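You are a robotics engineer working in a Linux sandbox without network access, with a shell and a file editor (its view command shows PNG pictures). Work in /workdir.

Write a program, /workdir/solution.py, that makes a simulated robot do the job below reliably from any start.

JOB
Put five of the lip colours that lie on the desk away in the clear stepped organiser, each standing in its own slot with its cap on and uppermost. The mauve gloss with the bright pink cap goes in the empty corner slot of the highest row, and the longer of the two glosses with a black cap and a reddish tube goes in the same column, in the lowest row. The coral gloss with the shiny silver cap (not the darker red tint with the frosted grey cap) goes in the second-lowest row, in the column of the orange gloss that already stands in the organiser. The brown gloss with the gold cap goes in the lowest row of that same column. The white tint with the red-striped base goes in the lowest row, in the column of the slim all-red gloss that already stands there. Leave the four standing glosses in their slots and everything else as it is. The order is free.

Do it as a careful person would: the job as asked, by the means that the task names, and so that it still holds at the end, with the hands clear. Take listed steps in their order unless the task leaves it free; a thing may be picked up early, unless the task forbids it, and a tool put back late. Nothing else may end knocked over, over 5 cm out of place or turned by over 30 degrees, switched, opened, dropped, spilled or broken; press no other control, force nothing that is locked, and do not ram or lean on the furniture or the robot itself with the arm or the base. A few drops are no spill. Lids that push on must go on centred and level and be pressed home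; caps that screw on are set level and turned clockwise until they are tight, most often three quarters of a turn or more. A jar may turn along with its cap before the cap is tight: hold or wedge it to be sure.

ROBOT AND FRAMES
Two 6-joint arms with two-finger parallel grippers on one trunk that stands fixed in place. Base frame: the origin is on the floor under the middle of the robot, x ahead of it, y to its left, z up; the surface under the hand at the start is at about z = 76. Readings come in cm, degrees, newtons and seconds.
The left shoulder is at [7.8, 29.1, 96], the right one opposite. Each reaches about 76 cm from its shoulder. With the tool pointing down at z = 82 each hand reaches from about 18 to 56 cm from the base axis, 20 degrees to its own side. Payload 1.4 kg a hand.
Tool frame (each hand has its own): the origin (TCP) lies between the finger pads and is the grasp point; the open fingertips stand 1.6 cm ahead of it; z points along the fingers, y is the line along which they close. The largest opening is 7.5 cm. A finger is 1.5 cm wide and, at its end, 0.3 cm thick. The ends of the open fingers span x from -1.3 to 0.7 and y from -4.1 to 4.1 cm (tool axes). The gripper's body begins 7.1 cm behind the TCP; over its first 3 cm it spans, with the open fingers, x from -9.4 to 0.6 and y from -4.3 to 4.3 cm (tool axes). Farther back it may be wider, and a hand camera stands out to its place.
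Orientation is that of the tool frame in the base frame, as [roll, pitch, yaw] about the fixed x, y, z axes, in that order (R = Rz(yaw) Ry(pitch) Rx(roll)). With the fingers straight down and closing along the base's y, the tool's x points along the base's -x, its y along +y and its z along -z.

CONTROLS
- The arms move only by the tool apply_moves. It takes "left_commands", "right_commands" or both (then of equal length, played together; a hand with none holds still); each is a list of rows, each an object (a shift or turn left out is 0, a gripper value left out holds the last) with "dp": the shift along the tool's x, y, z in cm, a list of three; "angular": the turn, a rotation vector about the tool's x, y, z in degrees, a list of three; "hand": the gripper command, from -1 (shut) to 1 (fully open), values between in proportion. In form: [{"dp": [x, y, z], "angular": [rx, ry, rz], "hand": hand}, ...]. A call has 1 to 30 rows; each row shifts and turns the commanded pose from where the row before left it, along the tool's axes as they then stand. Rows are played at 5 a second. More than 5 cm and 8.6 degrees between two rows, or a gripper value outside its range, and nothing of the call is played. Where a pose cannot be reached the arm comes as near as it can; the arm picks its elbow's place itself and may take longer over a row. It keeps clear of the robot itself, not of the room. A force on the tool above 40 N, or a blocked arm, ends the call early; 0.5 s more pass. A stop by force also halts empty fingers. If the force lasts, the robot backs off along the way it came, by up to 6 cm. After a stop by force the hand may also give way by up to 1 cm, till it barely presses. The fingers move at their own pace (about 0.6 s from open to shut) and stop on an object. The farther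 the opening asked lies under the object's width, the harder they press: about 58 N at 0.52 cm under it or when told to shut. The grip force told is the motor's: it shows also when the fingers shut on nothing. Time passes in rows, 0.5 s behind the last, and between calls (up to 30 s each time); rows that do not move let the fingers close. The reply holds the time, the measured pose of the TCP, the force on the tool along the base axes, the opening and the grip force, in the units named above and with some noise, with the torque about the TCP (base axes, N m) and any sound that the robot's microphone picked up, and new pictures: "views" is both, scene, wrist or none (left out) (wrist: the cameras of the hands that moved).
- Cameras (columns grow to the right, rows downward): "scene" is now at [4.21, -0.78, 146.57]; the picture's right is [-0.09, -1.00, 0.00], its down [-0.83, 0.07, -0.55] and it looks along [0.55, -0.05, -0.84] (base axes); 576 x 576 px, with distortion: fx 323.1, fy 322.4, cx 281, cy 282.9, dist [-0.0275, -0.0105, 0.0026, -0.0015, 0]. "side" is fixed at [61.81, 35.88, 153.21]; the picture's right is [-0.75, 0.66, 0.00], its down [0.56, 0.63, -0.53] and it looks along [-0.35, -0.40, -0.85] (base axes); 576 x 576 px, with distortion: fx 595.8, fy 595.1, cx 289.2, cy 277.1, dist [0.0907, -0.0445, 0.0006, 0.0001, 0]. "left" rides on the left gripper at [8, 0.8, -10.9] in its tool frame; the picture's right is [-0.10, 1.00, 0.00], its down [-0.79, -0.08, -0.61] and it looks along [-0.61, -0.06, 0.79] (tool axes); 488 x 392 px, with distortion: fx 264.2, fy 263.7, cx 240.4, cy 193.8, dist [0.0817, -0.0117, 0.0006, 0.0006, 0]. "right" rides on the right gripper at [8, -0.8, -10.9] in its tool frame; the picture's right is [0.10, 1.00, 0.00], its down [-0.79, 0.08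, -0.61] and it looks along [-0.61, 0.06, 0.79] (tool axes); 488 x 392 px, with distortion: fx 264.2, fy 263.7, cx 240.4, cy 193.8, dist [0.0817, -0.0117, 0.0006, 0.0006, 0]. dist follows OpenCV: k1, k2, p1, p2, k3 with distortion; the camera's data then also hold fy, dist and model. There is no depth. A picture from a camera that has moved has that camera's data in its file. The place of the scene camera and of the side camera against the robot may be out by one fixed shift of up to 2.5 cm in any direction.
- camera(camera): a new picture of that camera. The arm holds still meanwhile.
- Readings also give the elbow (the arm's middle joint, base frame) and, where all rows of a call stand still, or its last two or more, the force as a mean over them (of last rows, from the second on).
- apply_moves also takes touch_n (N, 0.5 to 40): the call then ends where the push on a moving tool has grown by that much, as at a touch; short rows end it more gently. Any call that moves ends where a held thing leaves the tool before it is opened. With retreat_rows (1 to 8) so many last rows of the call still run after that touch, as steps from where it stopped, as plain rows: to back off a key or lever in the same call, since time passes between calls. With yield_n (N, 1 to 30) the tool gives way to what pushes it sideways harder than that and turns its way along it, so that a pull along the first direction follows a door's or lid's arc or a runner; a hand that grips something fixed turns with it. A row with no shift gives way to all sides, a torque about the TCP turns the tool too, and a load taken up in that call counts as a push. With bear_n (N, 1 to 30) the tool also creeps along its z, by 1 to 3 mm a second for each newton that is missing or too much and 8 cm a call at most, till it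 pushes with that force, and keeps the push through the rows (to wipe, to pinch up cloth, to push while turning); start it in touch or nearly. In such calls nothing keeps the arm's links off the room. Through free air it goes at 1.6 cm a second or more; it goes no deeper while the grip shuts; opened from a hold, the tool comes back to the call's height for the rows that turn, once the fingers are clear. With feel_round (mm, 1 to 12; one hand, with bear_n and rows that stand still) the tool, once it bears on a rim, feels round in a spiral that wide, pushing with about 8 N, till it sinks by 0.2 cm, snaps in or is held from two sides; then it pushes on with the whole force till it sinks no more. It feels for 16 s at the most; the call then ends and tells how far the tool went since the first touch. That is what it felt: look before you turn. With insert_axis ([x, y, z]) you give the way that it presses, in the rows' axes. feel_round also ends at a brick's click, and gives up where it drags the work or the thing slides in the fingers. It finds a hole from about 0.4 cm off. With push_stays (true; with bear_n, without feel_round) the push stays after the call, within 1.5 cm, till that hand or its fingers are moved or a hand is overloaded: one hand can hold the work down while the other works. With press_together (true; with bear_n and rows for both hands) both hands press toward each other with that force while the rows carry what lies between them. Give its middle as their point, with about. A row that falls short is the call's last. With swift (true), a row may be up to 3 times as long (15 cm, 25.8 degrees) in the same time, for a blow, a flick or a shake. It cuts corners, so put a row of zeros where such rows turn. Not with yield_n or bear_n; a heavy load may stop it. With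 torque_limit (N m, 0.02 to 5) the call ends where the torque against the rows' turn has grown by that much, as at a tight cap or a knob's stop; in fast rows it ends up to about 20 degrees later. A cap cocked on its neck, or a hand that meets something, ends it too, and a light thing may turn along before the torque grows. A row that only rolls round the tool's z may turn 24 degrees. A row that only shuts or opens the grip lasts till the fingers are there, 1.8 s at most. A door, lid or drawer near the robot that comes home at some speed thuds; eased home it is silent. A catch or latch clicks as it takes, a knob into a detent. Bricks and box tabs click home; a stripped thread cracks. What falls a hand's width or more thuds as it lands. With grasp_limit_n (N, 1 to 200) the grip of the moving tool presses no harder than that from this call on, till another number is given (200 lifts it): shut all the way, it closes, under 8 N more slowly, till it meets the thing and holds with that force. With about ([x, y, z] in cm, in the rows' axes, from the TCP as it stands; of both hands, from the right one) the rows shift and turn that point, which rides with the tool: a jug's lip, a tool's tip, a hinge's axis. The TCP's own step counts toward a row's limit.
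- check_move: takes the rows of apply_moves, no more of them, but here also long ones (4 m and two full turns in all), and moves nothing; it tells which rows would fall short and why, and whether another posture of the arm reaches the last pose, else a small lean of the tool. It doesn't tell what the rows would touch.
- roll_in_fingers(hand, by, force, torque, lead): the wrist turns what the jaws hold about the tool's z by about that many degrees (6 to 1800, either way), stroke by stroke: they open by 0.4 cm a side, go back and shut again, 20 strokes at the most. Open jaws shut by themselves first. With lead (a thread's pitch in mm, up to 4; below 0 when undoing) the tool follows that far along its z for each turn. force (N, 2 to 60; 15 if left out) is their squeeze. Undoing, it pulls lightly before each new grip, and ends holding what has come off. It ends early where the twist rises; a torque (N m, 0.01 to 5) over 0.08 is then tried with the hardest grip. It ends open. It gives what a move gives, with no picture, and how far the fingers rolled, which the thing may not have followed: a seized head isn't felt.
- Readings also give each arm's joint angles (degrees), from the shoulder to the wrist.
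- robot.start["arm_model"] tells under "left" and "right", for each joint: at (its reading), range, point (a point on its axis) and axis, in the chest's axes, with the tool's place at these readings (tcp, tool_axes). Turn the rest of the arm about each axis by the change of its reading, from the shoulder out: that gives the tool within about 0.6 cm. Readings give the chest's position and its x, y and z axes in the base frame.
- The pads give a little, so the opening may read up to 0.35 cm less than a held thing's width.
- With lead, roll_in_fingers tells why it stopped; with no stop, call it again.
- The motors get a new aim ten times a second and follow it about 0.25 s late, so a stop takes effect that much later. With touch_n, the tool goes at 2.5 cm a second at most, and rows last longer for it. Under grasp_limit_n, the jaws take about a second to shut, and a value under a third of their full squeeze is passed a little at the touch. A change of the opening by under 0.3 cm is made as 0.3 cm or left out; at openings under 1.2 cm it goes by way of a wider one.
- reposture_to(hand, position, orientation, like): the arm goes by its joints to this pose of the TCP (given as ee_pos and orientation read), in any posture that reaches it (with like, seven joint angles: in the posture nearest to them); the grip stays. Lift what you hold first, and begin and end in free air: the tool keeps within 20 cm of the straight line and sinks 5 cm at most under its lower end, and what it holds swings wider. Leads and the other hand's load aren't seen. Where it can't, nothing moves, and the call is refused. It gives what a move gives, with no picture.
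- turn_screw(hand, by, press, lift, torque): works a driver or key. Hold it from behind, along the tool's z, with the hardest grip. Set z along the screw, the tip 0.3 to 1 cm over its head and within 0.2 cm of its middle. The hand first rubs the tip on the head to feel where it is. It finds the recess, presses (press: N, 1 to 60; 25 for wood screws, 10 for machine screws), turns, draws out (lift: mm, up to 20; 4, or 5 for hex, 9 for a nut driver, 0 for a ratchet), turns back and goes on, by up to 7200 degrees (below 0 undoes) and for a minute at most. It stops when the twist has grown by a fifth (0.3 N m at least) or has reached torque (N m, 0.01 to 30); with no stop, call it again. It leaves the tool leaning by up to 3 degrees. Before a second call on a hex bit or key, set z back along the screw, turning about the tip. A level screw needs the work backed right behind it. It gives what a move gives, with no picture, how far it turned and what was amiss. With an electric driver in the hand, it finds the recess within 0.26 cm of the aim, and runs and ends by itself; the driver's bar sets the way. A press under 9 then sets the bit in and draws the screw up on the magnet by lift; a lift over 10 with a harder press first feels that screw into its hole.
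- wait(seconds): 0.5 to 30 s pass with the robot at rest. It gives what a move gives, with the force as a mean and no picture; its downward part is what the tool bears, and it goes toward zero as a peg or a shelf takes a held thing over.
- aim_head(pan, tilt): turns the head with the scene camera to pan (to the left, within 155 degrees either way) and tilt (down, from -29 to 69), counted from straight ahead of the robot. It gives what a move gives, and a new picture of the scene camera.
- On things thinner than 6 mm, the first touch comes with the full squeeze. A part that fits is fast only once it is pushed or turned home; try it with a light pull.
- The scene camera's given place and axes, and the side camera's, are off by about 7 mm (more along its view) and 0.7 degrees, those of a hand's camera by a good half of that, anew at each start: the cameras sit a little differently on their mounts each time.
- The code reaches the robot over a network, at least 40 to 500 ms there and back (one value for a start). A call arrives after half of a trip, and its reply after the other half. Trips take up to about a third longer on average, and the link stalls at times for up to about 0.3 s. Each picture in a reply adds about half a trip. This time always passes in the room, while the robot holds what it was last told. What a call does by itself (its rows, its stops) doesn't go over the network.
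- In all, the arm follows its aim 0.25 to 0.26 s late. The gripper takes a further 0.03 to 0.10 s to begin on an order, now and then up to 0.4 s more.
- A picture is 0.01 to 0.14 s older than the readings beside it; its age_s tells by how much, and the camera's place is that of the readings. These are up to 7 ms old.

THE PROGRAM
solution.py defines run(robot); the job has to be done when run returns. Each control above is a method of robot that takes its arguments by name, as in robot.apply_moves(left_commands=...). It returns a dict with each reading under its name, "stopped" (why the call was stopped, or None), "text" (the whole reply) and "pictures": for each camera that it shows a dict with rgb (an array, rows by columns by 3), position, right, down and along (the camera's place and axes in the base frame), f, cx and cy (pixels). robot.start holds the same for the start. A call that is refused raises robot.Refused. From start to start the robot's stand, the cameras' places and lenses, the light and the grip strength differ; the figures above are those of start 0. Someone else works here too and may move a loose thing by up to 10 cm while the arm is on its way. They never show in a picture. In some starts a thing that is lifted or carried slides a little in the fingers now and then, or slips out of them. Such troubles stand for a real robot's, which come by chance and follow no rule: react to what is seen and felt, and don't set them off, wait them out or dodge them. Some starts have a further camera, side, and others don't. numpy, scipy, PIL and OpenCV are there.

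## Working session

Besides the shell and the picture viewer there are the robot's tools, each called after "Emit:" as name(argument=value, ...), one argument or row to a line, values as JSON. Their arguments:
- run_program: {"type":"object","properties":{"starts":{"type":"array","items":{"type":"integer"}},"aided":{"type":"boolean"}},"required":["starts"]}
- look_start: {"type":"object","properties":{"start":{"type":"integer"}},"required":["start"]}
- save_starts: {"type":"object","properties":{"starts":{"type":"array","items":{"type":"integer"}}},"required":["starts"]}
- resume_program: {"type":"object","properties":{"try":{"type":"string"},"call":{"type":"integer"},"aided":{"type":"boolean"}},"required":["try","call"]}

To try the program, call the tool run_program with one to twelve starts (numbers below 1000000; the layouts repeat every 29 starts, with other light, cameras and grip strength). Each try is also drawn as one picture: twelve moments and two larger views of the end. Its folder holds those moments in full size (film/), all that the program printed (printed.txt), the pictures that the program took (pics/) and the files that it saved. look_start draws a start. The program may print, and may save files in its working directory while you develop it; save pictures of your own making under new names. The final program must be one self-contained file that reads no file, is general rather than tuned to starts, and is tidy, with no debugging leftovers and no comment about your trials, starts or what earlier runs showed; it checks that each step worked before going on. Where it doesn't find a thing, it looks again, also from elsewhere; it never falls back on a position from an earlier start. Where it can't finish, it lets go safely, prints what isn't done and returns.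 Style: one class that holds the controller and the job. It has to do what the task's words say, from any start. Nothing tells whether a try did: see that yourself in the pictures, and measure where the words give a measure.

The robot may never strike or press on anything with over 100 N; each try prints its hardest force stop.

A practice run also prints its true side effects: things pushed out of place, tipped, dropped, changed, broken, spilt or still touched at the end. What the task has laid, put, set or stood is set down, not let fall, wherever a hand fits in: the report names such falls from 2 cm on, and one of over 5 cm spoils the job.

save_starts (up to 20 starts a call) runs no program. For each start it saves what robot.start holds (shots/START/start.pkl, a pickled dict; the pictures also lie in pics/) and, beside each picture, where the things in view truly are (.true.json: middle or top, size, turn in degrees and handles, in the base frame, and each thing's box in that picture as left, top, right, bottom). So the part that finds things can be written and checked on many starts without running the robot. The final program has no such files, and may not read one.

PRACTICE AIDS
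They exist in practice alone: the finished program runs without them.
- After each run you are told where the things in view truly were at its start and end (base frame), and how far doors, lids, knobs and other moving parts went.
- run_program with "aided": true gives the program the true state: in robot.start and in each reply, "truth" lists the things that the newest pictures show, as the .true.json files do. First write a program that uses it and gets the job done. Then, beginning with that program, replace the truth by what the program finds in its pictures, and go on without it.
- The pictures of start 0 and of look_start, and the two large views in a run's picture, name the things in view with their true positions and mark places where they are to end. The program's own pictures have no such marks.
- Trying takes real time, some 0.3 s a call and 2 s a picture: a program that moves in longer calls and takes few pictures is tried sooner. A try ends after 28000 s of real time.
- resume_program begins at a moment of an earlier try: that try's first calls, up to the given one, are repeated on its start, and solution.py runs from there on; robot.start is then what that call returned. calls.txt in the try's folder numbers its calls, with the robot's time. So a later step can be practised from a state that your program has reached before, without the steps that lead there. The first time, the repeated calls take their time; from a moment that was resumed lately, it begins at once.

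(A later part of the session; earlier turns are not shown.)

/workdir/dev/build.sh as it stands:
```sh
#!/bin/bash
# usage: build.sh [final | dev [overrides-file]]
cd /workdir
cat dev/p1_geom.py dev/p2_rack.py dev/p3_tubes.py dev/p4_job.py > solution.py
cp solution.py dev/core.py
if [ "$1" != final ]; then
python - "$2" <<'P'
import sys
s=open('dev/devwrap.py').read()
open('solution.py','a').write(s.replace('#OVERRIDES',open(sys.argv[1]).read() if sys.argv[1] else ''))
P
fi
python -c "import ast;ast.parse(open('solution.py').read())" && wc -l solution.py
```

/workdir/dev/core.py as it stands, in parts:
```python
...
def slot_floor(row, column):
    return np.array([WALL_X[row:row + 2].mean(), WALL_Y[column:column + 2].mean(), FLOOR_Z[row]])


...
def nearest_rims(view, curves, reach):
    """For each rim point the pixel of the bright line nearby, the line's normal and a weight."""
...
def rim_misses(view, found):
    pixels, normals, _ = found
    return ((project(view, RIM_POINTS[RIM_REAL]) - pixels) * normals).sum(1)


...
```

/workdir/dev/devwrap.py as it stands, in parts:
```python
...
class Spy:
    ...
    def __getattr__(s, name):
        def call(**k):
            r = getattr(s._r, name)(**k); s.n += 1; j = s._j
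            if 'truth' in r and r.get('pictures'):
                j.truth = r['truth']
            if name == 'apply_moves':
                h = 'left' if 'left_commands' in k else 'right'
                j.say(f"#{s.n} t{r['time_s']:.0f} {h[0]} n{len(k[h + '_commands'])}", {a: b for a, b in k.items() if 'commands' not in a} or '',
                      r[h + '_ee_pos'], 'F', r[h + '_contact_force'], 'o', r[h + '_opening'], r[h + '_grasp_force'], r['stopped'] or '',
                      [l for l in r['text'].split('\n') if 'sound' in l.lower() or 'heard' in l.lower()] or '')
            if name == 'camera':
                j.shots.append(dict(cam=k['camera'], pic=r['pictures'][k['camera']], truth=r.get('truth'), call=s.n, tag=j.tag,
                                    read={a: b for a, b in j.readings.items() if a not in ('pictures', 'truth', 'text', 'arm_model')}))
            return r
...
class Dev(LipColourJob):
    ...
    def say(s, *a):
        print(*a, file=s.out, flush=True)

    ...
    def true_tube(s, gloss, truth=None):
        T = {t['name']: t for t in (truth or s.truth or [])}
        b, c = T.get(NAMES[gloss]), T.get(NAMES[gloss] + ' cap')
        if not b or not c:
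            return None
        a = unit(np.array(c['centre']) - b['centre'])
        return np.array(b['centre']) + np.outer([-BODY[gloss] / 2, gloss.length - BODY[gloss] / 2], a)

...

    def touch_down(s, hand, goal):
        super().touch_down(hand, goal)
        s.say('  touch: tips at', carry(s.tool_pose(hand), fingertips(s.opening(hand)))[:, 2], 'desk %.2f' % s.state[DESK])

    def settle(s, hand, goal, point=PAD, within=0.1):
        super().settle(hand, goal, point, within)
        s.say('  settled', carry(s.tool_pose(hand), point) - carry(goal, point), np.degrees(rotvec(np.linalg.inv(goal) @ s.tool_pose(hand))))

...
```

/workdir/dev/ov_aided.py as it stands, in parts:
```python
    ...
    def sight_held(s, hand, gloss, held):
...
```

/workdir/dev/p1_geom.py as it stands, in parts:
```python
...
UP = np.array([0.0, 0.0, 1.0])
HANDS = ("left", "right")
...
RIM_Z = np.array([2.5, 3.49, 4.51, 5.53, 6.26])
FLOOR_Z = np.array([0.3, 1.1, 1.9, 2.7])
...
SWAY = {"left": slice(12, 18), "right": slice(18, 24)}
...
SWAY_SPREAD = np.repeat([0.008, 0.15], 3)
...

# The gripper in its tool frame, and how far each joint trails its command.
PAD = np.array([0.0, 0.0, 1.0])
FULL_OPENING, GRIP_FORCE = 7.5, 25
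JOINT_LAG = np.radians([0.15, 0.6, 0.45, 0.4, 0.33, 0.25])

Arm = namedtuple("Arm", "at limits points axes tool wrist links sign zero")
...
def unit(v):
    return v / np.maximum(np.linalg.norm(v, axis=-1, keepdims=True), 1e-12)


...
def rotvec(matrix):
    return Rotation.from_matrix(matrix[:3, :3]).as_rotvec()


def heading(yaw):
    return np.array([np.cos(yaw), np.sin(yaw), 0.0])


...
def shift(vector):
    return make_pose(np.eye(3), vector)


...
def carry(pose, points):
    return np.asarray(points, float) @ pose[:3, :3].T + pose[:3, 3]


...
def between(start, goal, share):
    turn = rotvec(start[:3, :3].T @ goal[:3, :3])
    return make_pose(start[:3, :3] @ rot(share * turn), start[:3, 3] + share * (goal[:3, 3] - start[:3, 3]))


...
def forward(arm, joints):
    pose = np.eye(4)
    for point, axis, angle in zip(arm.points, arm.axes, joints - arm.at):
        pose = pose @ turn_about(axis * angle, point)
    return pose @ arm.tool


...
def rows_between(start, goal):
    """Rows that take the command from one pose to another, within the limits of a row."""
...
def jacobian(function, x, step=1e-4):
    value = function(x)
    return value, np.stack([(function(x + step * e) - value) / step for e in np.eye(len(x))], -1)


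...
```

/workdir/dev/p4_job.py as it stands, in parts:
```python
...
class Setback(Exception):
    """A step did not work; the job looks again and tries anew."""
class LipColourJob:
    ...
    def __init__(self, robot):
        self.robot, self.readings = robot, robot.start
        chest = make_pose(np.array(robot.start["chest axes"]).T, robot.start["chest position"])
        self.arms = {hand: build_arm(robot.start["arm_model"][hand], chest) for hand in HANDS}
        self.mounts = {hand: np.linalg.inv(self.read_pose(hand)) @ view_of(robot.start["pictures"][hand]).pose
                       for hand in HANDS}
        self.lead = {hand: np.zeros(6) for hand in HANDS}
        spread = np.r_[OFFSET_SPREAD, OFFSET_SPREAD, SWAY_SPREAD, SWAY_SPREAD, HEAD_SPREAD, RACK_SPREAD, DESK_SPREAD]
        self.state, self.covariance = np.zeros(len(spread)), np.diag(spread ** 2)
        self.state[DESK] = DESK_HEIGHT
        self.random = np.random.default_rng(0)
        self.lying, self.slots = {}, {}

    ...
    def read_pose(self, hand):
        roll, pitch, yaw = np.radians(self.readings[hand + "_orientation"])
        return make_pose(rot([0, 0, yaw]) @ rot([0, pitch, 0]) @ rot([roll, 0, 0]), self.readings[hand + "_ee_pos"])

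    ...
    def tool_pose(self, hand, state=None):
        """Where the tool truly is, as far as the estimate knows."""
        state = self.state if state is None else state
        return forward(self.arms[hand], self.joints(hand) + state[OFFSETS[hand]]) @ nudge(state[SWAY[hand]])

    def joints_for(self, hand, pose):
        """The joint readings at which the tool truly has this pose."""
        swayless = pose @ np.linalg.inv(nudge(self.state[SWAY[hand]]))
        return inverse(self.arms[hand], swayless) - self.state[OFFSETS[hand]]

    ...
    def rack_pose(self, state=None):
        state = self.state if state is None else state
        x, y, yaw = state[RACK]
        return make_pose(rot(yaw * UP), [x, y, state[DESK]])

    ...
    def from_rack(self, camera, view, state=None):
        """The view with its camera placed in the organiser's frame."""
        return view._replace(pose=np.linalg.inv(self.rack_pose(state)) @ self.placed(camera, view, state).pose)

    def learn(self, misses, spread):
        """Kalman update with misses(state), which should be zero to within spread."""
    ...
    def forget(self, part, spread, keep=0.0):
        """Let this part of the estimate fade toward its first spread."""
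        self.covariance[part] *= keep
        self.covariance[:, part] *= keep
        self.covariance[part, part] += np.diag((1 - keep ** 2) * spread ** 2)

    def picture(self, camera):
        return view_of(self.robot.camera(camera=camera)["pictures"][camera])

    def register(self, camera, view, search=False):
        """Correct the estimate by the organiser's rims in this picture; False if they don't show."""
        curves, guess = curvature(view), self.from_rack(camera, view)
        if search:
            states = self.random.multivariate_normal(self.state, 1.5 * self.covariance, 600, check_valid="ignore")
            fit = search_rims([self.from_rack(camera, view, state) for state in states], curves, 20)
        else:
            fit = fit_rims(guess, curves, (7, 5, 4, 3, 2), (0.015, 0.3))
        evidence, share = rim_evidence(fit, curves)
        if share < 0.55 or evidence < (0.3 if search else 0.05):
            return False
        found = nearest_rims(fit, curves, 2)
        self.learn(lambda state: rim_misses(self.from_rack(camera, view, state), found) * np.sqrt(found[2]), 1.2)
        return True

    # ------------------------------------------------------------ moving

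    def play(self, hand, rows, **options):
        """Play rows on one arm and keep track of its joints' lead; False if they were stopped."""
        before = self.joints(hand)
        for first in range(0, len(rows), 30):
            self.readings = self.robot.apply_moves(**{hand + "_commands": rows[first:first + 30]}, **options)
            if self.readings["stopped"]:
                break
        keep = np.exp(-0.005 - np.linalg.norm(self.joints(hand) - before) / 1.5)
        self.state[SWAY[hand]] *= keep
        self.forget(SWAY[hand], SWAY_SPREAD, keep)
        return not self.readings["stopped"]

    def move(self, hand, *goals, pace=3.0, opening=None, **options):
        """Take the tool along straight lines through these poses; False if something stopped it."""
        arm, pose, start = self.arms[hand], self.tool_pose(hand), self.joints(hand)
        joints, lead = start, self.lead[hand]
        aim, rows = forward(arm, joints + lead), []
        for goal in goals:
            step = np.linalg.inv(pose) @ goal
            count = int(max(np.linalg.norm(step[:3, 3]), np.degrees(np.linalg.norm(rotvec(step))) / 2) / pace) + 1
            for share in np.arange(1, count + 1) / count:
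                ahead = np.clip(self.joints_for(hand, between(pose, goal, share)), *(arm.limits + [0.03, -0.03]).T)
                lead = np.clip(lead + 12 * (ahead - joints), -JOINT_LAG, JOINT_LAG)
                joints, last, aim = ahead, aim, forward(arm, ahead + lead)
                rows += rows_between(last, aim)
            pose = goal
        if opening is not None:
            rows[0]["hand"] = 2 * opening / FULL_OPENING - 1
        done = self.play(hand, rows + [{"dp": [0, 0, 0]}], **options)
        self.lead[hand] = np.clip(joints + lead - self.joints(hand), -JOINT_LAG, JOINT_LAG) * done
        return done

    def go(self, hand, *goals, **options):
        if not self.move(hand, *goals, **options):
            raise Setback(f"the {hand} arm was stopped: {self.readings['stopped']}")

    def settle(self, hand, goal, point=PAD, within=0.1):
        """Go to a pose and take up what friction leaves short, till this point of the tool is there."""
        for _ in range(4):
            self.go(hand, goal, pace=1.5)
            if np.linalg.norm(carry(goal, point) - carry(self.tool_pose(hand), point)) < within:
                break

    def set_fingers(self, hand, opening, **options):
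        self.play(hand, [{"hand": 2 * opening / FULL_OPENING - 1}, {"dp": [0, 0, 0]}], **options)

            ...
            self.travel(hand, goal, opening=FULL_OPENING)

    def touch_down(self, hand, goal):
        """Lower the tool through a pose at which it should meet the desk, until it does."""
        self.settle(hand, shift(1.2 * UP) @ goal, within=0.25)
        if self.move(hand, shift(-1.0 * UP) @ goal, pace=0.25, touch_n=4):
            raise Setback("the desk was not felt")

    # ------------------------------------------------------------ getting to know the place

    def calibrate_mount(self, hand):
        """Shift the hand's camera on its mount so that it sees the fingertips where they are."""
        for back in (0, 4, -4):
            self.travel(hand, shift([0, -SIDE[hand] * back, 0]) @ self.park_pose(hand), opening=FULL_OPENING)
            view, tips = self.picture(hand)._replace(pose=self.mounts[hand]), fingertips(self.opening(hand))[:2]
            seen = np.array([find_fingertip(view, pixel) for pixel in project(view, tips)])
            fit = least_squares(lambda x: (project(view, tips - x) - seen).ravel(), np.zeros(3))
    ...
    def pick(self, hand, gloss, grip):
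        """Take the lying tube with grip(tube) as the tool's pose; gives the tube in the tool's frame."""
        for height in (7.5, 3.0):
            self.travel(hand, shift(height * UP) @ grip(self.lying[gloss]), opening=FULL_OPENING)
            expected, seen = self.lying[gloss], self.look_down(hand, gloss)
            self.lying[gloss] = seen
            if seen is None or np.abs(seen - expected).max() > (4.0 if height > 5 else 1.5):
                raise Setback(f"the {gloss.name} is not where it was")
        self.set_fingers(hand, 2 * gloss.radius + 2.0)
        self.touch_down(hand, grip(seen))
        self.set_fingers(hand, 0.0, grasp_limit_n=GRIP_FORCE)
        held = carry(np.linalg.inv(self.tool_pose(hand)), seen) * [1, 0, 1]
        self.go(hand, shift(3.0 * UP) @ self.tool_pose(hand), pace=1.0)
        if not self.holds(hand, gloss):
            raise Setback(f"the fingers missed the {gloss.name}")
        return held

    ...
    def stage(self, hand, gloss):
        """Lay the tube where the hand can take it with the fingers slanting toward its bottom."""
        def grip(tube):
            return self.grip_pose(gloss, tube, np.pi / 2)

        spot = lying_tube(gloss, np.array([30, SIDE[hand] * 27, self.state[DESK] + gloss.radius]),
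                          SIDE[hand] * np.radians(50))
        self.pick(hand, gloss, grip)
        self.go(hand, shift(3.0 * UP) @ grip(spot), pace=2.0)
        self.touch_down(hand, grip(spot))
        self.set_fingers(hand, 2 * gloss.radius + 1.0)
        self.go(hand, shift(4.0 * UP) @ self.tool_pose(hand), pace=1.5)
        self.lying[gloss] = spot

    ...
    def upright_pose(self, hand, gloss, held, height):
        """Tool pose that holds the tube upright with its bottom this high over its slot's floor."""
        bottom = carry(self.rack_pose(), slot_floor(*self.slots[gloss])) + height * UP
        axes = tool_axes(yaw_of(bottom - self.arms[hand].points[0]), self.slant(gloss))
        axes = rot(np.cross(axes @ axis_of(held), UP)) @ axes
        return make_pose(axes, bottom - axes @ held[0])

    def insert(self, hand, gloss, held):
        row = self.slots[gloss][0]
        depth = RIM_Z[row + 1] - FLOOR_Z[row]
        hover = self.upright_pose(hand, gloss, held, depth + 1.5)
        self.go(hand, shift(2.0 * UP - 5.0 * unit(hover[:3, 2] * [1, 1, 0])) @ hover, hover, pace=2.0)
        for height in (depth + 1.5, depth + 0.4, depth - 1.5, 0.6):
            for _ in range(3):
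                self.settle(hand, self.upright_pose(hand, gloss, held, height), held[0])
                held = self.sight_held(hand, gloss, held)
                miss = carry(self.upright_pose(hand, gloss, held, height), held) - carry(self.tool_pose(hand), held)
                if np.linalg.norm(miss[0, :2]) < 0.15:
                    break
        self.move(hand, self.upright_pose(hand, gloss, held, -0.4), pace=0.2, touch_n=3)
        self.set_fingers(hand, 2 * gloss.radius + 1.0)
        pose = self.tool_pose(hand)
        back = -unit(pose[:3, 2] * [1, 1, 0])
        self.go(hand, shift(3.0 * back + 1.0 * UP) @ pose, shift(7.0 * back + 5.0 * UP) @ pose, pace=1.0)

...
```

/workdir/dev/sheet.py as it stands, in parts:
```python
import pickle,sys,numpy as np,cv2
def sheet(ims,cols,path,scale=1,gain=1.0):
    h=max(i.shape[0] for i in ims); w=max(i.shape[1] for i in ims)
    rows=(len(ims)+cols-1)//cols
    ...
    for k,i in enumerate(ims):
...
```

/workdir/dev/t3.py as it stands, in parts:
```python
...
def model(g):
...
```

```bash
cd /workdir
python - <<'E'
s=open('dev/p4_job.py').read()
a=s.index("    def play(self"); b=s.index("    def set_fingers")
s=s[:a]+'''    def play(self, hand, rows, **options):
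        before = self.joints(hand)
        for first in range(0, len(rows), 30):
            self.readings = self.robot.apply_moves(**{hand + "_commands": rows[first:first + 30]}, **options)
            if self.readings["stopped"]:
                break
        self.loosen(hand, np.exp(-np.linalg.norm(self.joints(hand) - before) / 1.5))
        if self.readings["stopped"]:
            raise Setback(f"the {hand} arm {self.readings['stopped']}")

    def move(self, hand, *goals, pace=3.0, opening=None):
        """Take the tool along straight lines through these poses, by up to pace per row."""
        arm, pose, aims = self.arms[hand], self.tool_pose(hand), [self.read_pose(hand)]
        for goal in goals:
            step = np.linalg.inv(pose) @ goal
            count = int(max(np.linalg.norm(step[:3, 3]), np.degrees(np.linalg.norm(rotvec(step))) / 2) / pace) + 1
            for share in np.arange(1, count + 1) / count:
                joints = self.joints_for(hand, between(pose, goal, share))
                aims.append(forward(arm, np.clip(joints, *(arm.limits + [0.03, -0.03]).T)))
            pose = goal
        rows = [row for start, end in zip(aims, aims[1:]) for row in rows_between(start, end)]
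        if opening is not None:
            rows[0]["hand"] = 2 * opening / FULL_OPENING - 1
        self.play(hand, rows + [STILL])

    def settle(self, hand, goal, point=PAD):
        """Go to a pose and take up what friction leaves short, till this point of the tool is there."""
        for _ in range(4):
            self.move(hand, goal, pace=1.5)
            if np.linalg.norm(carry(goal, point) - carry(self.tool_pose(hand), point)) < 0.25:
                break

    def steering(self, hand, point, target):
        """Rows that bring a point of the tool over the target with the two joints that stick least."""
        arm, joints, used = self.arms[hand], self.joints(hand), np.eye(6)[[0, 3]]
        _, slope = jacobian(lambda turn: carry(forward(arm, joints + turn @ used), point)[:2], np.zeros(2))
        turn = np.linalg.solve(slope, (target - carry(self.tool_pose(hand), point))[:2])
        return rows_between(forward(arm, joints), forward(arm, joints + turn @ used))

    def sink(self, hand, rows):
        """Let the tool sink during these rows unless it bears lightly on something; gives how far it sank."""
        pose = self.tool_pose(hand)
        self.play(hand, rows, bear_n=2, insert_axis=(-UP @ pose[:3, :3]).tolist())
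        return pose[2, 3] - self.tool_pose(hand)[2, 3]

    def touch_down(self, hand):
        self.sink(hand, [STILL] * 15)
        if not any(self.sink(hand, [STILL] * 6) < 0.08 for _ in range(4)):
            raise Setback(f"the {hand} hand felt nothing below it")

'''+s[b:]
a=s.index("    def touch_down(self, hand, goal)"); b=s.index("    # ------------------------------------------------------------ getting to know")
s=s[:a]+s[b:]
s=s.replace('''{"dp": [0, 0, 0]}], **options)''','''STILL], **options)''')
s=s.replace("self.go(","self.move(")
s=s.replace('''        self.lead = {hand: np.zeros(6) for hand in HANDS}
''','')
s=s.replace('''    def picture(self, camera):
        return view_of''','''    def loosen(self, hand, keep):
        self.state[SWAY[hand]] *= keep
        self.forget(SWAY[hand], SWAY_SPREAD, keep)

    def picture(self, camera):
        return view_of''')
s=s.replace('''        found = nearest_rims(fit, curves, 2)
        self.learn(lambda state: rim_misses(self.from_rack(camera, view, state), found) * np.sqrt(found[2]), 1.2)
''','''        found = nearest_rims(fit, curves, 2)
        self.loosen(camera, 0.96)
        self.learn(lambda state: rim_misses(self.from_rack(camera, view, state), found) * np.sqrt(found[2]), 1.5)
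''')
s=s.replace('''        self.touch_down(hand, grip(seen))
''','''        self.settle(hand, shift(0.8 * UP) @ grip(seen))
        self.touch_down(hand)
''')
s=s.replace('''        self.touch_down(hand, grip(spot))
''','''        self.settle(hand, shift(0.8 * UP) @ grip(spot))
        self.touch_down(hand)
''')
a=s.index("    def insert(self"); b=s.index("        self.set_fingers(hand, 2 * gloss.radius + 1.0)\n        pose = self.tool_pose")
s=s[:a]+'''    def bottom_miss(self, hand, gloss, held):
        """From the middle of the slot's floor to the held tube's bottom."""
        return carry(self.tool_pose(hand), held[0]) - carry(self.rack_pose(), slot_floor(*self.slots[gloss]))

    def steer_down(self, hand, gloss, held, height):
        floor = carry(self.rack_pose(), slot_floor(*self.slots[gloss]))
        for _ in range(7):
            if self.bottom_miss(hand, gloss, held)[2] < height:
                break
            self.sink(hand, self.steering(hand, held[0], floor) + [STILL] * 2)

    def centre(self, hand, gloss, held):
        floor = carry(self.rack_pose(), slot_floor(*self.slots[gloss]))
        for _ in range(6):
            if np.linalg.norm(self.bottom_miss(hand, gloss, held)[:2]) < 0.1:
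                break
            self.play(hand, self.steering(hand, held[0], floor) + [STILL])

    def insert(self, hand, gloss, held):
        row = self.slots[gloss][0]
        front, back = RIM_Z[row:row + 2] - FLOOR_Z[row]
        hover = self.upright_pose(hand, gloss, held, back + 2.0)
        self.move(hand, shift(2.0 * UP - 5.0 * unit(hover[:3, 2] * [1, 1, 0])) @ hover, hover, pace=2.0)
        for _ in range(3):
            held = self.sight_held(hand, gloss, held)
            hover = self.upright_pose(hand, gloss, held, back + 2.0)
            if np.abs(carry(hover, held) - carry(self.tool_pose(hand), held))[:, :2].max() < 0.45:
                break
            self.settle(hand, hover, held[0])
        self.steer_down(hand, gloss, held, back + 0.8)
        held = self.sight_held(hand, gloss, held)
        self.centre(hand, gloss, held)
        self.steer_down(hand, gloss, held, front - 0.4)
        self.touch_down(hand)
        held = self.sight_held(hand, gloss, held)
'''+s[b:]
open('dev/p4_job.py','w').write(s)
s=open('dev/p1_geom.py').read()
s=s.replace("JOINT_LAG = np.radians([0.15, 0.6, 0.45, 0.4, 0.33, 0.25])\n",'STILL = {"dp": [0, 0, 0]}\n').replace("# The gripper in its tool frame, and how far each joint trails its command.","# The gripper: where in its tool frame it holds a tube, its opening and its force in N.")
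open('dev/p1_geom.py','w').write(s)
s=open('dev/devwrap.py').read()
s=s.replace('''        if not b or not c:
            return None
        a = unit(np.array(c['centre']) - b['centre'])
''','''        if not b:
            return None
        a = unit(np.array(c['centre']) - b['centre']) if c else None
        if b['tilt'] == 90 and (a is None or abs(b['yaw'] + 90) < 1):
            a = heading(np.radians(b['yaw'] + 90))
        if a is None:
            return None
''')
s=s.replace('''    def touch_down(s, hand, goal):
        super().touch_down(hand, goal)''','''    def touch_down(s, hand):
        super().touch_down(hand)''')
s=s.replace('''    def settle(s, hand, goal, point=PAD, within=0.1):
        super().settle(hand, goal, point, within)''','''    def steering(s, hand, point, target):
        s.say('  steer', carry(s.tool_pose(hand), point) - target); return super().steering(hand, point, target)

    def settle(s, hand, goal, point=PAD):
        super().settle(hand, goal, point)''')
s=s.replace("{a: b for a, b in k.items() if 'commands' not in a} or ''","{a: b for a, b in k.items() if 'commands' not in a and a != 'insert_axis'} or ''")
open('dev/devwrap.py','w').write(s)
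E
dev/build.sh dev dev/ov_aided.py
```

```text
874 solution.py
```

Emit:
run_program(
  starts=[0],
  aided=true,
)

```text
start 0: the program ran to its end; ended at 357 s after 211 calls; force stops 0; side effects: none; picture: runs/008_start0/film.png
truly, at the start (base frame, cm): pink-cap lip gloss middle [32.6, 16.0, 76.7], turned -90.0 degrees; back row first slot top [63.6, 7.5, 78.7], turned -91.0 degrees; silver-cap lip gloss middle [31.2, -8.0, 76.8], turned -90.0 degrees; second row sixth slot top [58.3, -4.9, 77.1], turned -91.0 degrees; long red black-cap lip gloss middle [31.4, 8.0, 76.8], turned -90.0 degrees; front row first slot top [56.1, 7.7, 76.3], turned -91.0 degrees; red-striped lip tint middle [31.8, 0.0, 76.9], turned -90.0 degrees; front row fourth slot top [55.9, 0.2, 76.3], turned -91.0 degrees; gold-cap lip gloss middle [32.6, -16.0, 76.8], turned -90.0 degrees; front row sixth slot top [55.8, -4.8, 76.3], turned -91.0 degrees; gold-cap lip gloss cap middle [34.8, -16.0, 76.8], turned -90.0 degrees; silver-cap lip gloss cap middle [33.9, -8.0, 76.8], turned -90.0 degrees; pink-cap lip gloss cap middle [35.5, 16.0, 76.7], turned -90.0 degrees; long red black-cap lip gloss cap middle [33.9, 8.0, 76.8], turned -90.0 degrees; red-striped lip tint cap middle [34.7, 0.0, 76.9], turned -90.0 degrees; purple lip cream middle [48.1, -7.3, 76.8], turned -13.0 degrees
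truly, at the end (base frame, cm): pink-cap lip gloss middle [65.2, 7.1, 83.3], turned 145.0 degrees; back row first slot top [64.5, 7.5, 78.7], turned -93.0 degrees; silver-cap lip gloss middle [59.2, -4.5, 80.3], turned -78.0 degrees; second row sixth slot top [58.8, -4.7, 77.1], turned -93.0 degrees; long red black-cap lip gloss middle [58.6, 7.5, 80.9], turned -93.0 degrees; front row first slot top [57.1, 7.9, 76.3], turned -93.0 degrees; red-striped lip tint middle [31.8, 0.0, 76.9], turned -90.0 degrees; front row fourth slot top [56.6, 0.4, 76.3], turned -93.0 degrees; gold-cap lip gloss middle [31.6, -19.3, 76.8], turned -105.0 degrees; front row sixth slot top [56.3, -4.6, 76.3], turned -93.0 degrees; gold-cap lip gloss cap middle [33.7, -19.9, 76.8], turned -105.0 degrees; purple lip cream middle [48.1, -7.3, 76.8], turned -13.0 degrees; red-striped lip tint cap middle [34.7, 0.0, 76.9], turned -90.0 degrees; lilac-cap lip gloss middle [51.9, -11.7, 76.9], turned 22.0 degrees; lilac-cap lip gloss cap middle [51.1, -9.9, 76.9], turned 22.0 degrees; maroon hair claw middle [53.1, -34.1, 78.8], turned -98.0 degrees
truly, parts that move: teal hair claw jaw turns from 0 (shut) to 50 (open) degrees: -0 at the start, -0 to -0 on the way, -0 at the end; maroon hair claw jaw turns from 0 (shut) to 50 (open) degrees: -0 at the start, -0 to -0 on the way, -0 at the end
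the right arm stopped in row 7 (right hand): the held thing left the tool; the commanded pose is now the measured one
```

```bash
cd /workdir; grep -v "^#[0-9]* t[0-9]* . n[0-9]*  \[" runs/008_start0/log.txt | sed 's/ rack \[.*//' | cut -c1-190 | sed -n '7,200p'
```

```text
{'mauve gloss with the pink cap': array([[28.  , 16.  , 76.7 ],
       [40.45, 16.  , 76.7 ]]), 'long gloss with the black cap': array([[28.  ,  8.  , 76.8 ],
       [38.05,  8.  , 76.8 ]]), 'coral gloss with the silver cap': array([[28. , -8. , 76.8],
       [38.1, -8. , 76.8]]), 'brown gloss with the gold cap': array([[ 30. , -16. ,  76.8],
       [ 37.9, -16. ,  76.8]]), 'white tint with the striped base': array([[29.95,  0.  , 76.9 ],
       [37.65,  0.  , 76.9 ]])}
===== mauve gloss with the pink cap
  pic10 down [28.   16.   76.7  40.45 16.   76.7 ]
  pic11 down [28.   16.   76.7  40.45 16.   76.7 ]
  settled [ 0.05 -0.04  0.17] [ 0.23 -0.18 -0.22]
#28 t55 l n15 {'bear_n': 2} [34.47, 15.6, 77.62] F [-0.1, -0.5, 5.1] o 3.36 0.1  
#29 t57 l n6 {'bear_n': 2} [34.47, 15.6, 77.61] F [0.2, 0.4, 5.9] o 3.36 0.1  
  touch: tips at [75.89 75.88 75.9  75.89] desk 76.13
#30 t59 l n2 {'grasp_limit_n': 25} [34.49, 15.62, 77.6] F [1.1, 0.7, 5.7] o 1.31 18.2  
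  settled [-0.19 -0.04 -0.14] [-0.02  0.22 -0.13]
#35 t70 l n15 {'bear_n': 2} [30.53, 26.74, 77.58] F [-0.9, -0.4, 4.3] o 1.28 22.4  
#36 t72 l n6 {'bear_n': 2} [30.53, 26.77, 77.57] F [-0.1, -1.4, 4.9] o 1.28 22.4  
  touch: tips at [75.86 75.85 75.85 75.85] desk 76.13
  pic12 reg right search True [0.36 0.94] d [0.21 0.02 0.01] [ 0.03 -0.32 -0.21]
  pic13 down [25.09 22.52 76.7  33.23 31.94 76.7 ]
  pic14 down [25.09 22.52 76.7  33.23 31.94 76.7 ]
  settled [-0.03 -0.02  0.05] [ 0.2  -0.16  0.14]
#48 t93 l n15 {'bear_n': 2} [30.12, 27.72, 77.86] F [-1.1, 0.3, 5.1] o 3.49 0.0  
#49 t95 l n6 {'bear_n': 2} [30.12, 27.72, 77.85] F [-1.3, -0.2, 6.7] o 3.49 0.1  
  touch: tips at [76.61 76.6  76.09 76.08] desk 76.13
#50 t97 l n2 {'grasp_limit_n': 25} [29.91, 27.78, 77.85] F [1.8, 0.3, 4.4] o 1.31 25.1  
  pic15 reg left  False [-0.05 -0.21] d [0. 0. 0.] [-0.  0.  0.]
  pic16 reg right  True [0.36 0.94] d [-0.05  0.01  0.  ] [0.03 0.06 0.03]
  held [ 5.57  0.16  4.28 -5.35  0.07 -1.7 ] was [ 5.58 -0.    4.18 -5.35 -0.   -1.8 ] true miss [-0.03  0.46  6.   -0.03  0.46 18.45]
  settled [0.06 0.04 0.06] [-0.08  0.14  0.33]
  pic17 reg left  True [0.06 0.69] d [-0.15  0.04 -0.12] [-0.09  0.3   0.4 ]
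  pic18 reg right  True [0.36 0.94] d [-0.    0.   -0.01] [ 0.01  0.02 -0.01]
  held [ 5.66  0.04  4.25 -5.26  0.1  -1.73] was [ 5.57  0.16  4.28 -5.35  0.07 -1.7 ] true miss [ 0.07  0.06  5.6   0.07  0.06 18.05]
  steer [0.08 0.06 5.6 ]
#59 t111 l n3 {'bear_n': 2} [62.72, 7.4, 91.18] F [-0.1, 0.0, 2.2] o 1.31 24.7  
  steer [ 0.13 -0.2   5.16]
#60 t112 l n3 {'bear_n': 2} [62.56, 7.47, 90.16] F [-0.6, 0.5, 1.9] o 1.31 24.1  
  pic19 reg left  True [0.16 0.83] d [ 0.06 -0.05  0.07] [-0.06 -0.02  0.19]
  pic20 reg right  True [0.33 0.9 ] d [-0.01  0.01 -0.01] [ 0.01  0.03 -0.01]
  held [ 5.74 -0.07  4.28 -5.3   0.16 -1.47] was [ 5.66  0.04  4.25 -5.26  0.1  -1.73] true miss [-0.28 -0.25  4.1   0.15 -0.24 16.55]
  steer [-0.28 -0.24  4.1 ]
  steer [-0.02 -0.1   4.23]
  steer [-0.02 -0.1   4.22]
  steer [ 0.02 -0.03  4.2 ]
#66 t117 l n3 {'bear_n': 2} [62.81, 7.78, 89.66] F [0.6, -0.6, 1.8] o 1.31 24.3  
  steer [0.05 0.04 3.62]
#67 t119 l n3 {'bear_n': 2} [62.75, 7.73, 88.74] F [1.8, -0.8, 1.6] o 1.31 23.9  
  steer [-0.06  0.    2.69]
#68 t120 l n3 {'bear_n': 2} [62.82, 7.71, 88.07] F [0.3, -0.7, 1.1] o 1.31 24.4  
#69 t124 l n15 {'bear_n': 2} [63.27, 7.35, 85.96] F [-0.7, 0.5, 3.5] o 1.31 24.5  
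#70 t126 l n6 {'bear_n': 2} [63.54, 7.21, 85.92] F [-1.3, 0.9, 4.3] o 1.31 24.5  
  touch: tips at [84.57 84.58 85.58 85.59] desk 76.12
  pic21 reg left  True [0.21 0.7 ] d [ 0.15 -0.12  0.4 ] [ 0.42  0.87 -0.07]
  pic22 reg right  True [-0.11  0.12] d [-0.45  0.11  0.11] [0.13 0.82 0.14]
  held [ 5.38  0.03  4.88 -5.56  0.29 -1.07] was [ 5.74 -0.07  4.28 -5.3   0.16 -1.47] true miss [ 1.25 -0.67  0.01  0.81 -0.25 12.44]
===== long gloss with the black cap
  pic24 down [28.    8.   76.8  38.05  8.   76.8 ]
  pic25 down [28.    8.   76.8  38.05  8.   76.8 ]
  settled [-0.04 -0.02 -0.09] [-0.06  0.2   0.18]
#84 t149 l n15 {'bear_n': 2} [33.16, 7.5, 77.74] F [0.3, -0.3, 4.8] o 3.62 0.1  
#85 t151 l n6 {'bear_n': 2} [33.16, 7.5, 77.73] F [2.0, -0.7, 4.6] o 3.62 0.0  
  touch: tips at [75.71 75.72 75.71 75.72] desk 75.81
#86 t154 l n2 {'grasp_limit_n': 25} [33.21, 7.5, 77.73] F [0.7, -1.1, 5.8] o 1.54 22.6  
  settled [-0.05  0.   -0.12] [-0.14  0.03 -0.17]
#91 t164 l n15 {'bear_n': 2} [30.44, 26.7, 77.56] F [-0.7, -0.7, 4.8] o 1.54 22.3  
#92 t166 l n6 {'bear_n': 2} [30.44, 26.7, 77.56] F [-0.2, -0.4, 5.5] o 1.54 22.8  
  touch: tips at [75.61 75.62 75.61 75.62] desk 75.81
  pic26 reg right search True [0.58 0.93] d [-0.27  0.07  0.34] [ 0.14  1.97 -0.89]
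  pic27 down [26.81 22.6  76.8  33.28 30.29 76.8 ]
  pic28 down [26.81 22.6  76.8  33.28 30.29 76.8 ]
  settled [-0.01 -0.07 -0.02] [-0.    0.18 -0.01]
#104 t188 l n15 {'bear_n': 2} [32.28, 28.24, 77.83] F [-3.0, 0.9, 5.0] o 3.58 0.5  
#105 t190 l n6 {'bear_n': 2} [32.28, 28.24, 77.83] F [-2.7, 0.6, 5.1] o 3.58 0.3  
  touch: tips at [76.43 76.45 75.77 75.8 ] desk 75.76
#106 t192 l n2 {'grasp_limit_n': 25} [32.13, 28.33, 77.83] F [0.3, 0.5, 5.1] o 1.54 23.0  
  pic29 reg left  True [0.41 0.79] d [0.19 0.01 0.15] [ 0.13  1.63 -0.4 ]
  pic30 reg right  True [0.56 0.93] d [ 0.01 -0.02 -0.  ] [ 0.01  0.12 -0.03]
  held [ 3.37  0.37  8.05 -2.6   0.33 -0.04] was [ 5.76 -0.    4.82 -2.39 -0.   -1.06] true miss [ 3.49 -1.03  5.76  0.67  0.11 15.34]
  settled [0.22 0.02 0.11] [-0.07 -0.36  0.33]
  pic31 reg left  True [0.43 0.75] d [0.09 0.04 0.2 ] [ 0.1  0.7 -0.7]
  pic32 reg right  True [0.57 0.93] d [-0.01 -0.01 -0.01] [-0.    0.06  0.  ]
  held [ 3.1   0.4   7.95 -2.5   0.55 -0.39] was [ 3.37  0.37  8.05 -2.6   0.33 -0.04] true miss [ 0.06 -0.04  5.51 -0.37  0.37 15.54]
  steer [ 0.06 -0.04  5.51]
#115 t206 l n3 {'bear_n': 2} [54.5, 8.17, 89.98] F [-3.8, 2.6, 1.1] o 1.5 20.7  
  steer [-0.   -0.03  5.07]
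#116 t208 l n3 {'bear_n': 2} [54.52, 8.14, 89.21] F [1.1, 0.7, 1.1] o 1.5 21.0  
  steer [-0.   -0.05  4.3 ]
#117 t209 l n3 {'bear_n': 2} [54.47, 8.12, 88.4] F [-2.6, 2.1, 1.9] o 1.5 20.9  
  pic33 reg left  True [0.41 0.76] d [-0.01  0.04  0.03] [0.04 0.31 0.01]
  pic34 reg right  True [0.56 0.92] d [ 0.01 -0.02  0.01] [-0.03 -0.03  0.  ]
  held [ 3.16  0.56  8.01 -2.58  0.35 -0.24] was [ 3.1   0.4   7.95 -2.5   0.55 -0.39] true miss [-0.05  0.1   3.4  -0.45  0.09 13.44]
  steer [-0.04  0.1   3.4 ]
  steer [-0.12  0.12  3.15]
  steer [-0.15  0.1   3.02]
  steer [-0.13  0.09  3.03]
  steer [ 0.07 -0.02  3.14]
#124 t215 l n3 {'bear_n': 2} [54.84, 7.81, 88.02] F [-0.8, 0.1, 2.7] o 1.5 21.4  
  steer [ 0.43 -0.24  3.05]
#125 t217 l n3 {'bear_n': 2} [54.65, 7.92, 87.3] F [0.5, 0.1, 2.8] o 1.5 21.3  
  steer [ 0.18 -0.1   2.32]
#126 t218 l n3 {'bear_n': 2} [54.69, 7.9, 87.28] F [0.8, 0.8, 4.0] o 1.5 20.7  
  steer [ 0.24 -0.11  2.31]
#127 t219 l n3 {'bear_n': 2} [54.72, 7.85, 87.25] F [2.0, -0.2, 4.4] o 1.5 21.3  
  steer [ 0.3  -0.17  2.28]
#128 t220 l n3 {'bear_n': 2} [54.73, 7.88, 87.25] F [2.4, -0.1, 4.2] o 1.5 21.2  
  steer [ 0.31 -0.14  2.28]
#129 t222 l n3 {'bear_n': 2} [54.76, 7.9, 87.23] F [1.6, 0.4, 5.1] o 1.5 20.9  
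  steer [ 0.35 -0.13  2.27]
#130 t223 l n3 {'bear_n': 2} [54.74, 7.88, 87.22] F [-1.3, 0.2, 3.6] o 1.5 21.3  
#131 t227 l n15 {'bear_n': 2} [54.74, 7.87, 87.21] F [1.2, 1.6, 4.4] o 1.5 21.5  
#132 t229 l n6 {'bear_n': 2} [54.75, 7.86, 87.2] F [0.9, -0.1, 4.4] o 1.5 21.6  
  touch: tips at [84.98 84.98 85.66 85.66] desk 75.78
  pic35 reg left  True [0.39 0.75] d [-0.06 -0.22 -0.08] [-0.25  0.28 -0.02]
  pic36 reg right  True [0.53 0.89] d [-0.05 -0.01 -0.01] [-0.04  0.05  0.02]
  held [ 3.44  0.52  7.8  -2.74  0.5  -0.13] was [ 3.16  0.56  8.01 -2.58  0.35 -0.24] true miss [ 0.12 -0.1   2.4   0.12 -0.1  12.45]
===== coral gloss with the silver cap
  pic38 down [28.  -8.  76.8 38.1 -8.  76.8]
  pic39 down [28.  -8.  76.8 38.1 -8.  76.8]
  settled [0.03 0.02 0.17] [-0.33 -0.06 -0.06]
#145 t249 r n15 {'bear_n': 2} [33.37, -7.6, 77.61] F [-1.1, -1.2, 5.0] o 3.49 0.0  
#146 t251 r n6 {'bear_n': 2} [33.37, -7.6, 77.61] F [-0.4, 0.0, 5.9] o 3.49 0.0  
  touch: tips at [75.67 75.7  75.68 75.7 ] desk 75.80
#147 t253 r n2 {'grasp_limit_n': 25} [33.34, -7.67, 77.59] F [1.0, 0.4, 6.5] o 1.47 22.9  
  settled [-0.14  0.02 -0.1 ] [-0.12  0.31  0.47]
#152 t264 r n15 {'bear_n': 2} [30.51, -26.78, 77.59] F [-1.6, -0.2, 4.8] o 1.47 22.9  
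#153 t266 r n6 {'bear_n': 2} [30.51, -26.77, 77.58] F [-2.0, 0.2, 6.3] o 1.47 22.3  
  touch: tips at [75.73 75.74 75.73 75.74] desk 75.80
  pic40 reg left search True [0.39 0.79] d [0.1  0.14 0.17] [ 0.2   1.09 -0.54]
  pic41 down [ 26.82 -22.57  76.8   33.39 -30.24  76.8 ]
  pic42 down [ 26.82 -22.57  76.8   33.39 -30.24  76.8 ]
  settled [0.14 0.   0.12] [-0.24  0.03 -0.  ]
#164 t287 r n15 {'bear_n': 2} [32.27, -28.05, 77.76] F [-1.7, -0.6, 6.3] o 3.52 0.1  
#165 t288 r n6 {'bear_n': 2} [32.27, -28.04, 77.76] F [-0.8, -0.7, 6.3] o 3.52 0.0  
  touch: tips at [76.44 76.44 75.79 75.8 ] desk 75.80
#166 t291 r n2 {'grasp_limit_n': 25} [32.07, -28.15, 77.71] F [2.0, -1.2, 4.9] o 1.47 23.5  
  pic43 reg right  True [0.18 0.67] d [-0.07 -0.01  0.34] [ 0.13  1.44 -0.48]
  pic44 reg left  True [0.41 0.83] d [ 0.05 -0.03 -0.03] [-0.03  0.15  0.01]
  held [ 5.56 -0.07  5.43 -2.72 -0.12 -0.36] was [ 5.81  0.    4.73 -2.44  0.   -1.11] true miss [ 0.56 -0.04  6.2   0.56 -0.04 16.3 ]
  settled [-0.05 -0.07 -0.25] [0.19 0.27 0.18]
  pic45 reg right  True [0.27 0.72] d [-0.17  0.06  0.05] [0.01 0.46 0.06]
  pic46 reg left  True [0.39 0.8 ] d [-0.05  0.03  0.04] [0.09 0.18 0.07]
  held [ 5.5  -0.1   5.48 -2.74 -0.13 -0.35] was [ 5.56 -0.07  5.43 -2.72 -0.12 -0.36] true miss [-0.04  0.05  5.1  -0.04  0.05 15.2 ]
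  steer [-0.04  0.05  5.1 ]
#178 t308 r n3 {'bear_n': 2} [57.47, -5.02, 90.31] F [3.9, 1.1, 1.1] o 1.47 23.3  
  steer [0.16 0.12 5.04]
#179 t309 r n3 {'bear_n': 2} [57.37, -5.03, 89.87] F [0.4, -0.1, 3.5] o 1.47 23.6  
  steer [0.04 0.11 4.6 ]
#180 t310 r n3 {'bear_n': 2} [57.33, -5.07, 88.89] F [0.0, 0.5, 1.5] o 1.47 22.7  
  pic47 reg right  True [0.33 0.74] d [-0.   -0.04 -0.03] [-0.08  0.2   0.04]
  pic48 reg left  True [0.39 0.79] d [ 0.01 -0.01 -0.01] [-0.02  0.05  0.04]
  held [ 5.62 -0.03  5.4  -2.67 -0.06 -0.37] was [ 5.5  -0.1   5.48 -2.74 -0.13 -0.35] true miss [-0.14  0.05  3.6  -0.14  0.05 13.7 ]
  steer [-0.14  0.05  3.6 ]
  steer [-0.11 -0.02  3.57]
  steer [-0.11 -0.02  3.57]
  steer [0.14 0.11 3.71]
  steer [0.11 0.09 3.66]
  steer [-0.26 -0.14  3.27]
  steer [-0.06 -0.06  3.45]
#189 t319 r n3 {'bear_n': 2} [57.61, -5.13, 88.36] F [1.4, 0.8, 1.2] o 1.47 23.3  
  steer [0.19 0.06 3.08]
#190 t320 r n3 {'bear_n': 2} [57.5, -5.06, 87.48] F [0.0, -0.1, 1.9] o 1.47 23.1  
  steer [0.09 0.13 2.2 ]
#191 t322 r n3 {'bear_n': 2} [57.53, -5.14, 86.61] F [-0.2, 0.6, 2.1] o 1.47 22.9  
#192 t324 r n15 {'bear_n': 2} [57.81, -4.89, 85.21] F [-1.4, -0.7, 3.4] o 1.47 22.8  
#193 t325 r n6 {'bear_n': 2} [57.98, -4.81, 85.2] F [-1.6, -0.6, 3.6] o 1.47 22.5  
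  touch: tips at [83.11 83.11 84.05 84.05] desk 75.77
  pic49 reg right  True [0.35 0.66] d [0.11 0.02 0.11] [-0.02 -0.13  0.15]
  pic50 reg left  True [0.38 0.77] d [ 0.17  0.01 -0.01] [ 0.02 -0.32  0.03]
  held [ 5.45 -0.16  5.5  -2.85  0.03 -0.25] was [ 5.62 -0.03  5.4  -2.67 -0.06 -0.37] true miss [ 0.87  0.27  0.    0.5   0.26 10.1 ]
===== brown gloss with the gold cap
  pic52 down [ 30.  -16.   76.8  37.9 -16.   76.8]
  pic53 down [ 30.  -16.   76.8  37.9 -16.   76.8]
  settled [-0.    0.01 -0.01] [-0.11  0.29 -0.  ]
#207 t348 r n15 {'bear_n': 2} [34.16, -15.58, 77.54] F [-1.9, -0.7, 5.7] o 3.68 0.1  
#208 t350 r n6 {'bear_n': 2} [34.16, -15.58, 77.53] F [-2.2, 0.4, 5.2] o 3.68 0.1  
  touch: tips at [75.52 75.52 75.51 75.52] desk 75.72
#209 t353 r n2 {'grasp_limit_n': 25} [34.26, -15.52, 77.55] F [0.7, 0.3, 5.3] o 1.6 22.1  
```

View /workdir/runs/008_start0/film.png

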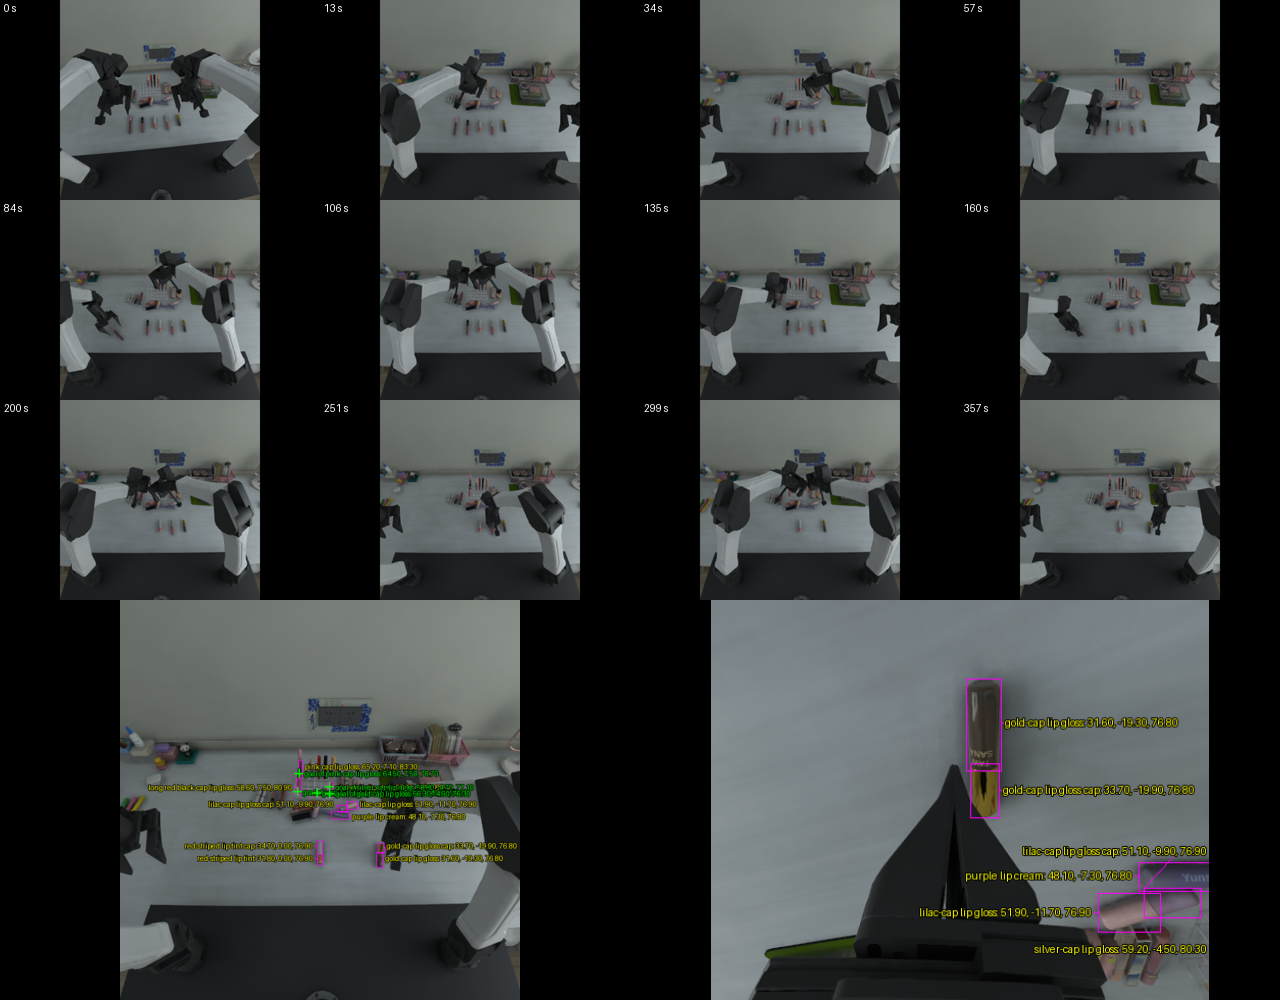

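```bash
cd /workdir
cat > dev/show.py <<'E'
import sys,pickle,numpy as np; sys.path.insert(0,'dev')
from sheet import sheet
S=pickle.load(open(f'runs/{sys.argv[1]}/shots.pkl','rb'))['shots']
idx=eval(sys.argv[2]); sheet([S[i]['pic']['rgb'] for i in idx],int(sys.argv[3]),'viz/a.png',float(sys.argv[4]) if len(sys.argv)>4 else 1,1.4)
E
python dev/show.py 008_start0 "[17,18,13,29,30,27,45,46,53]" 3
```

```text
(no output)
```

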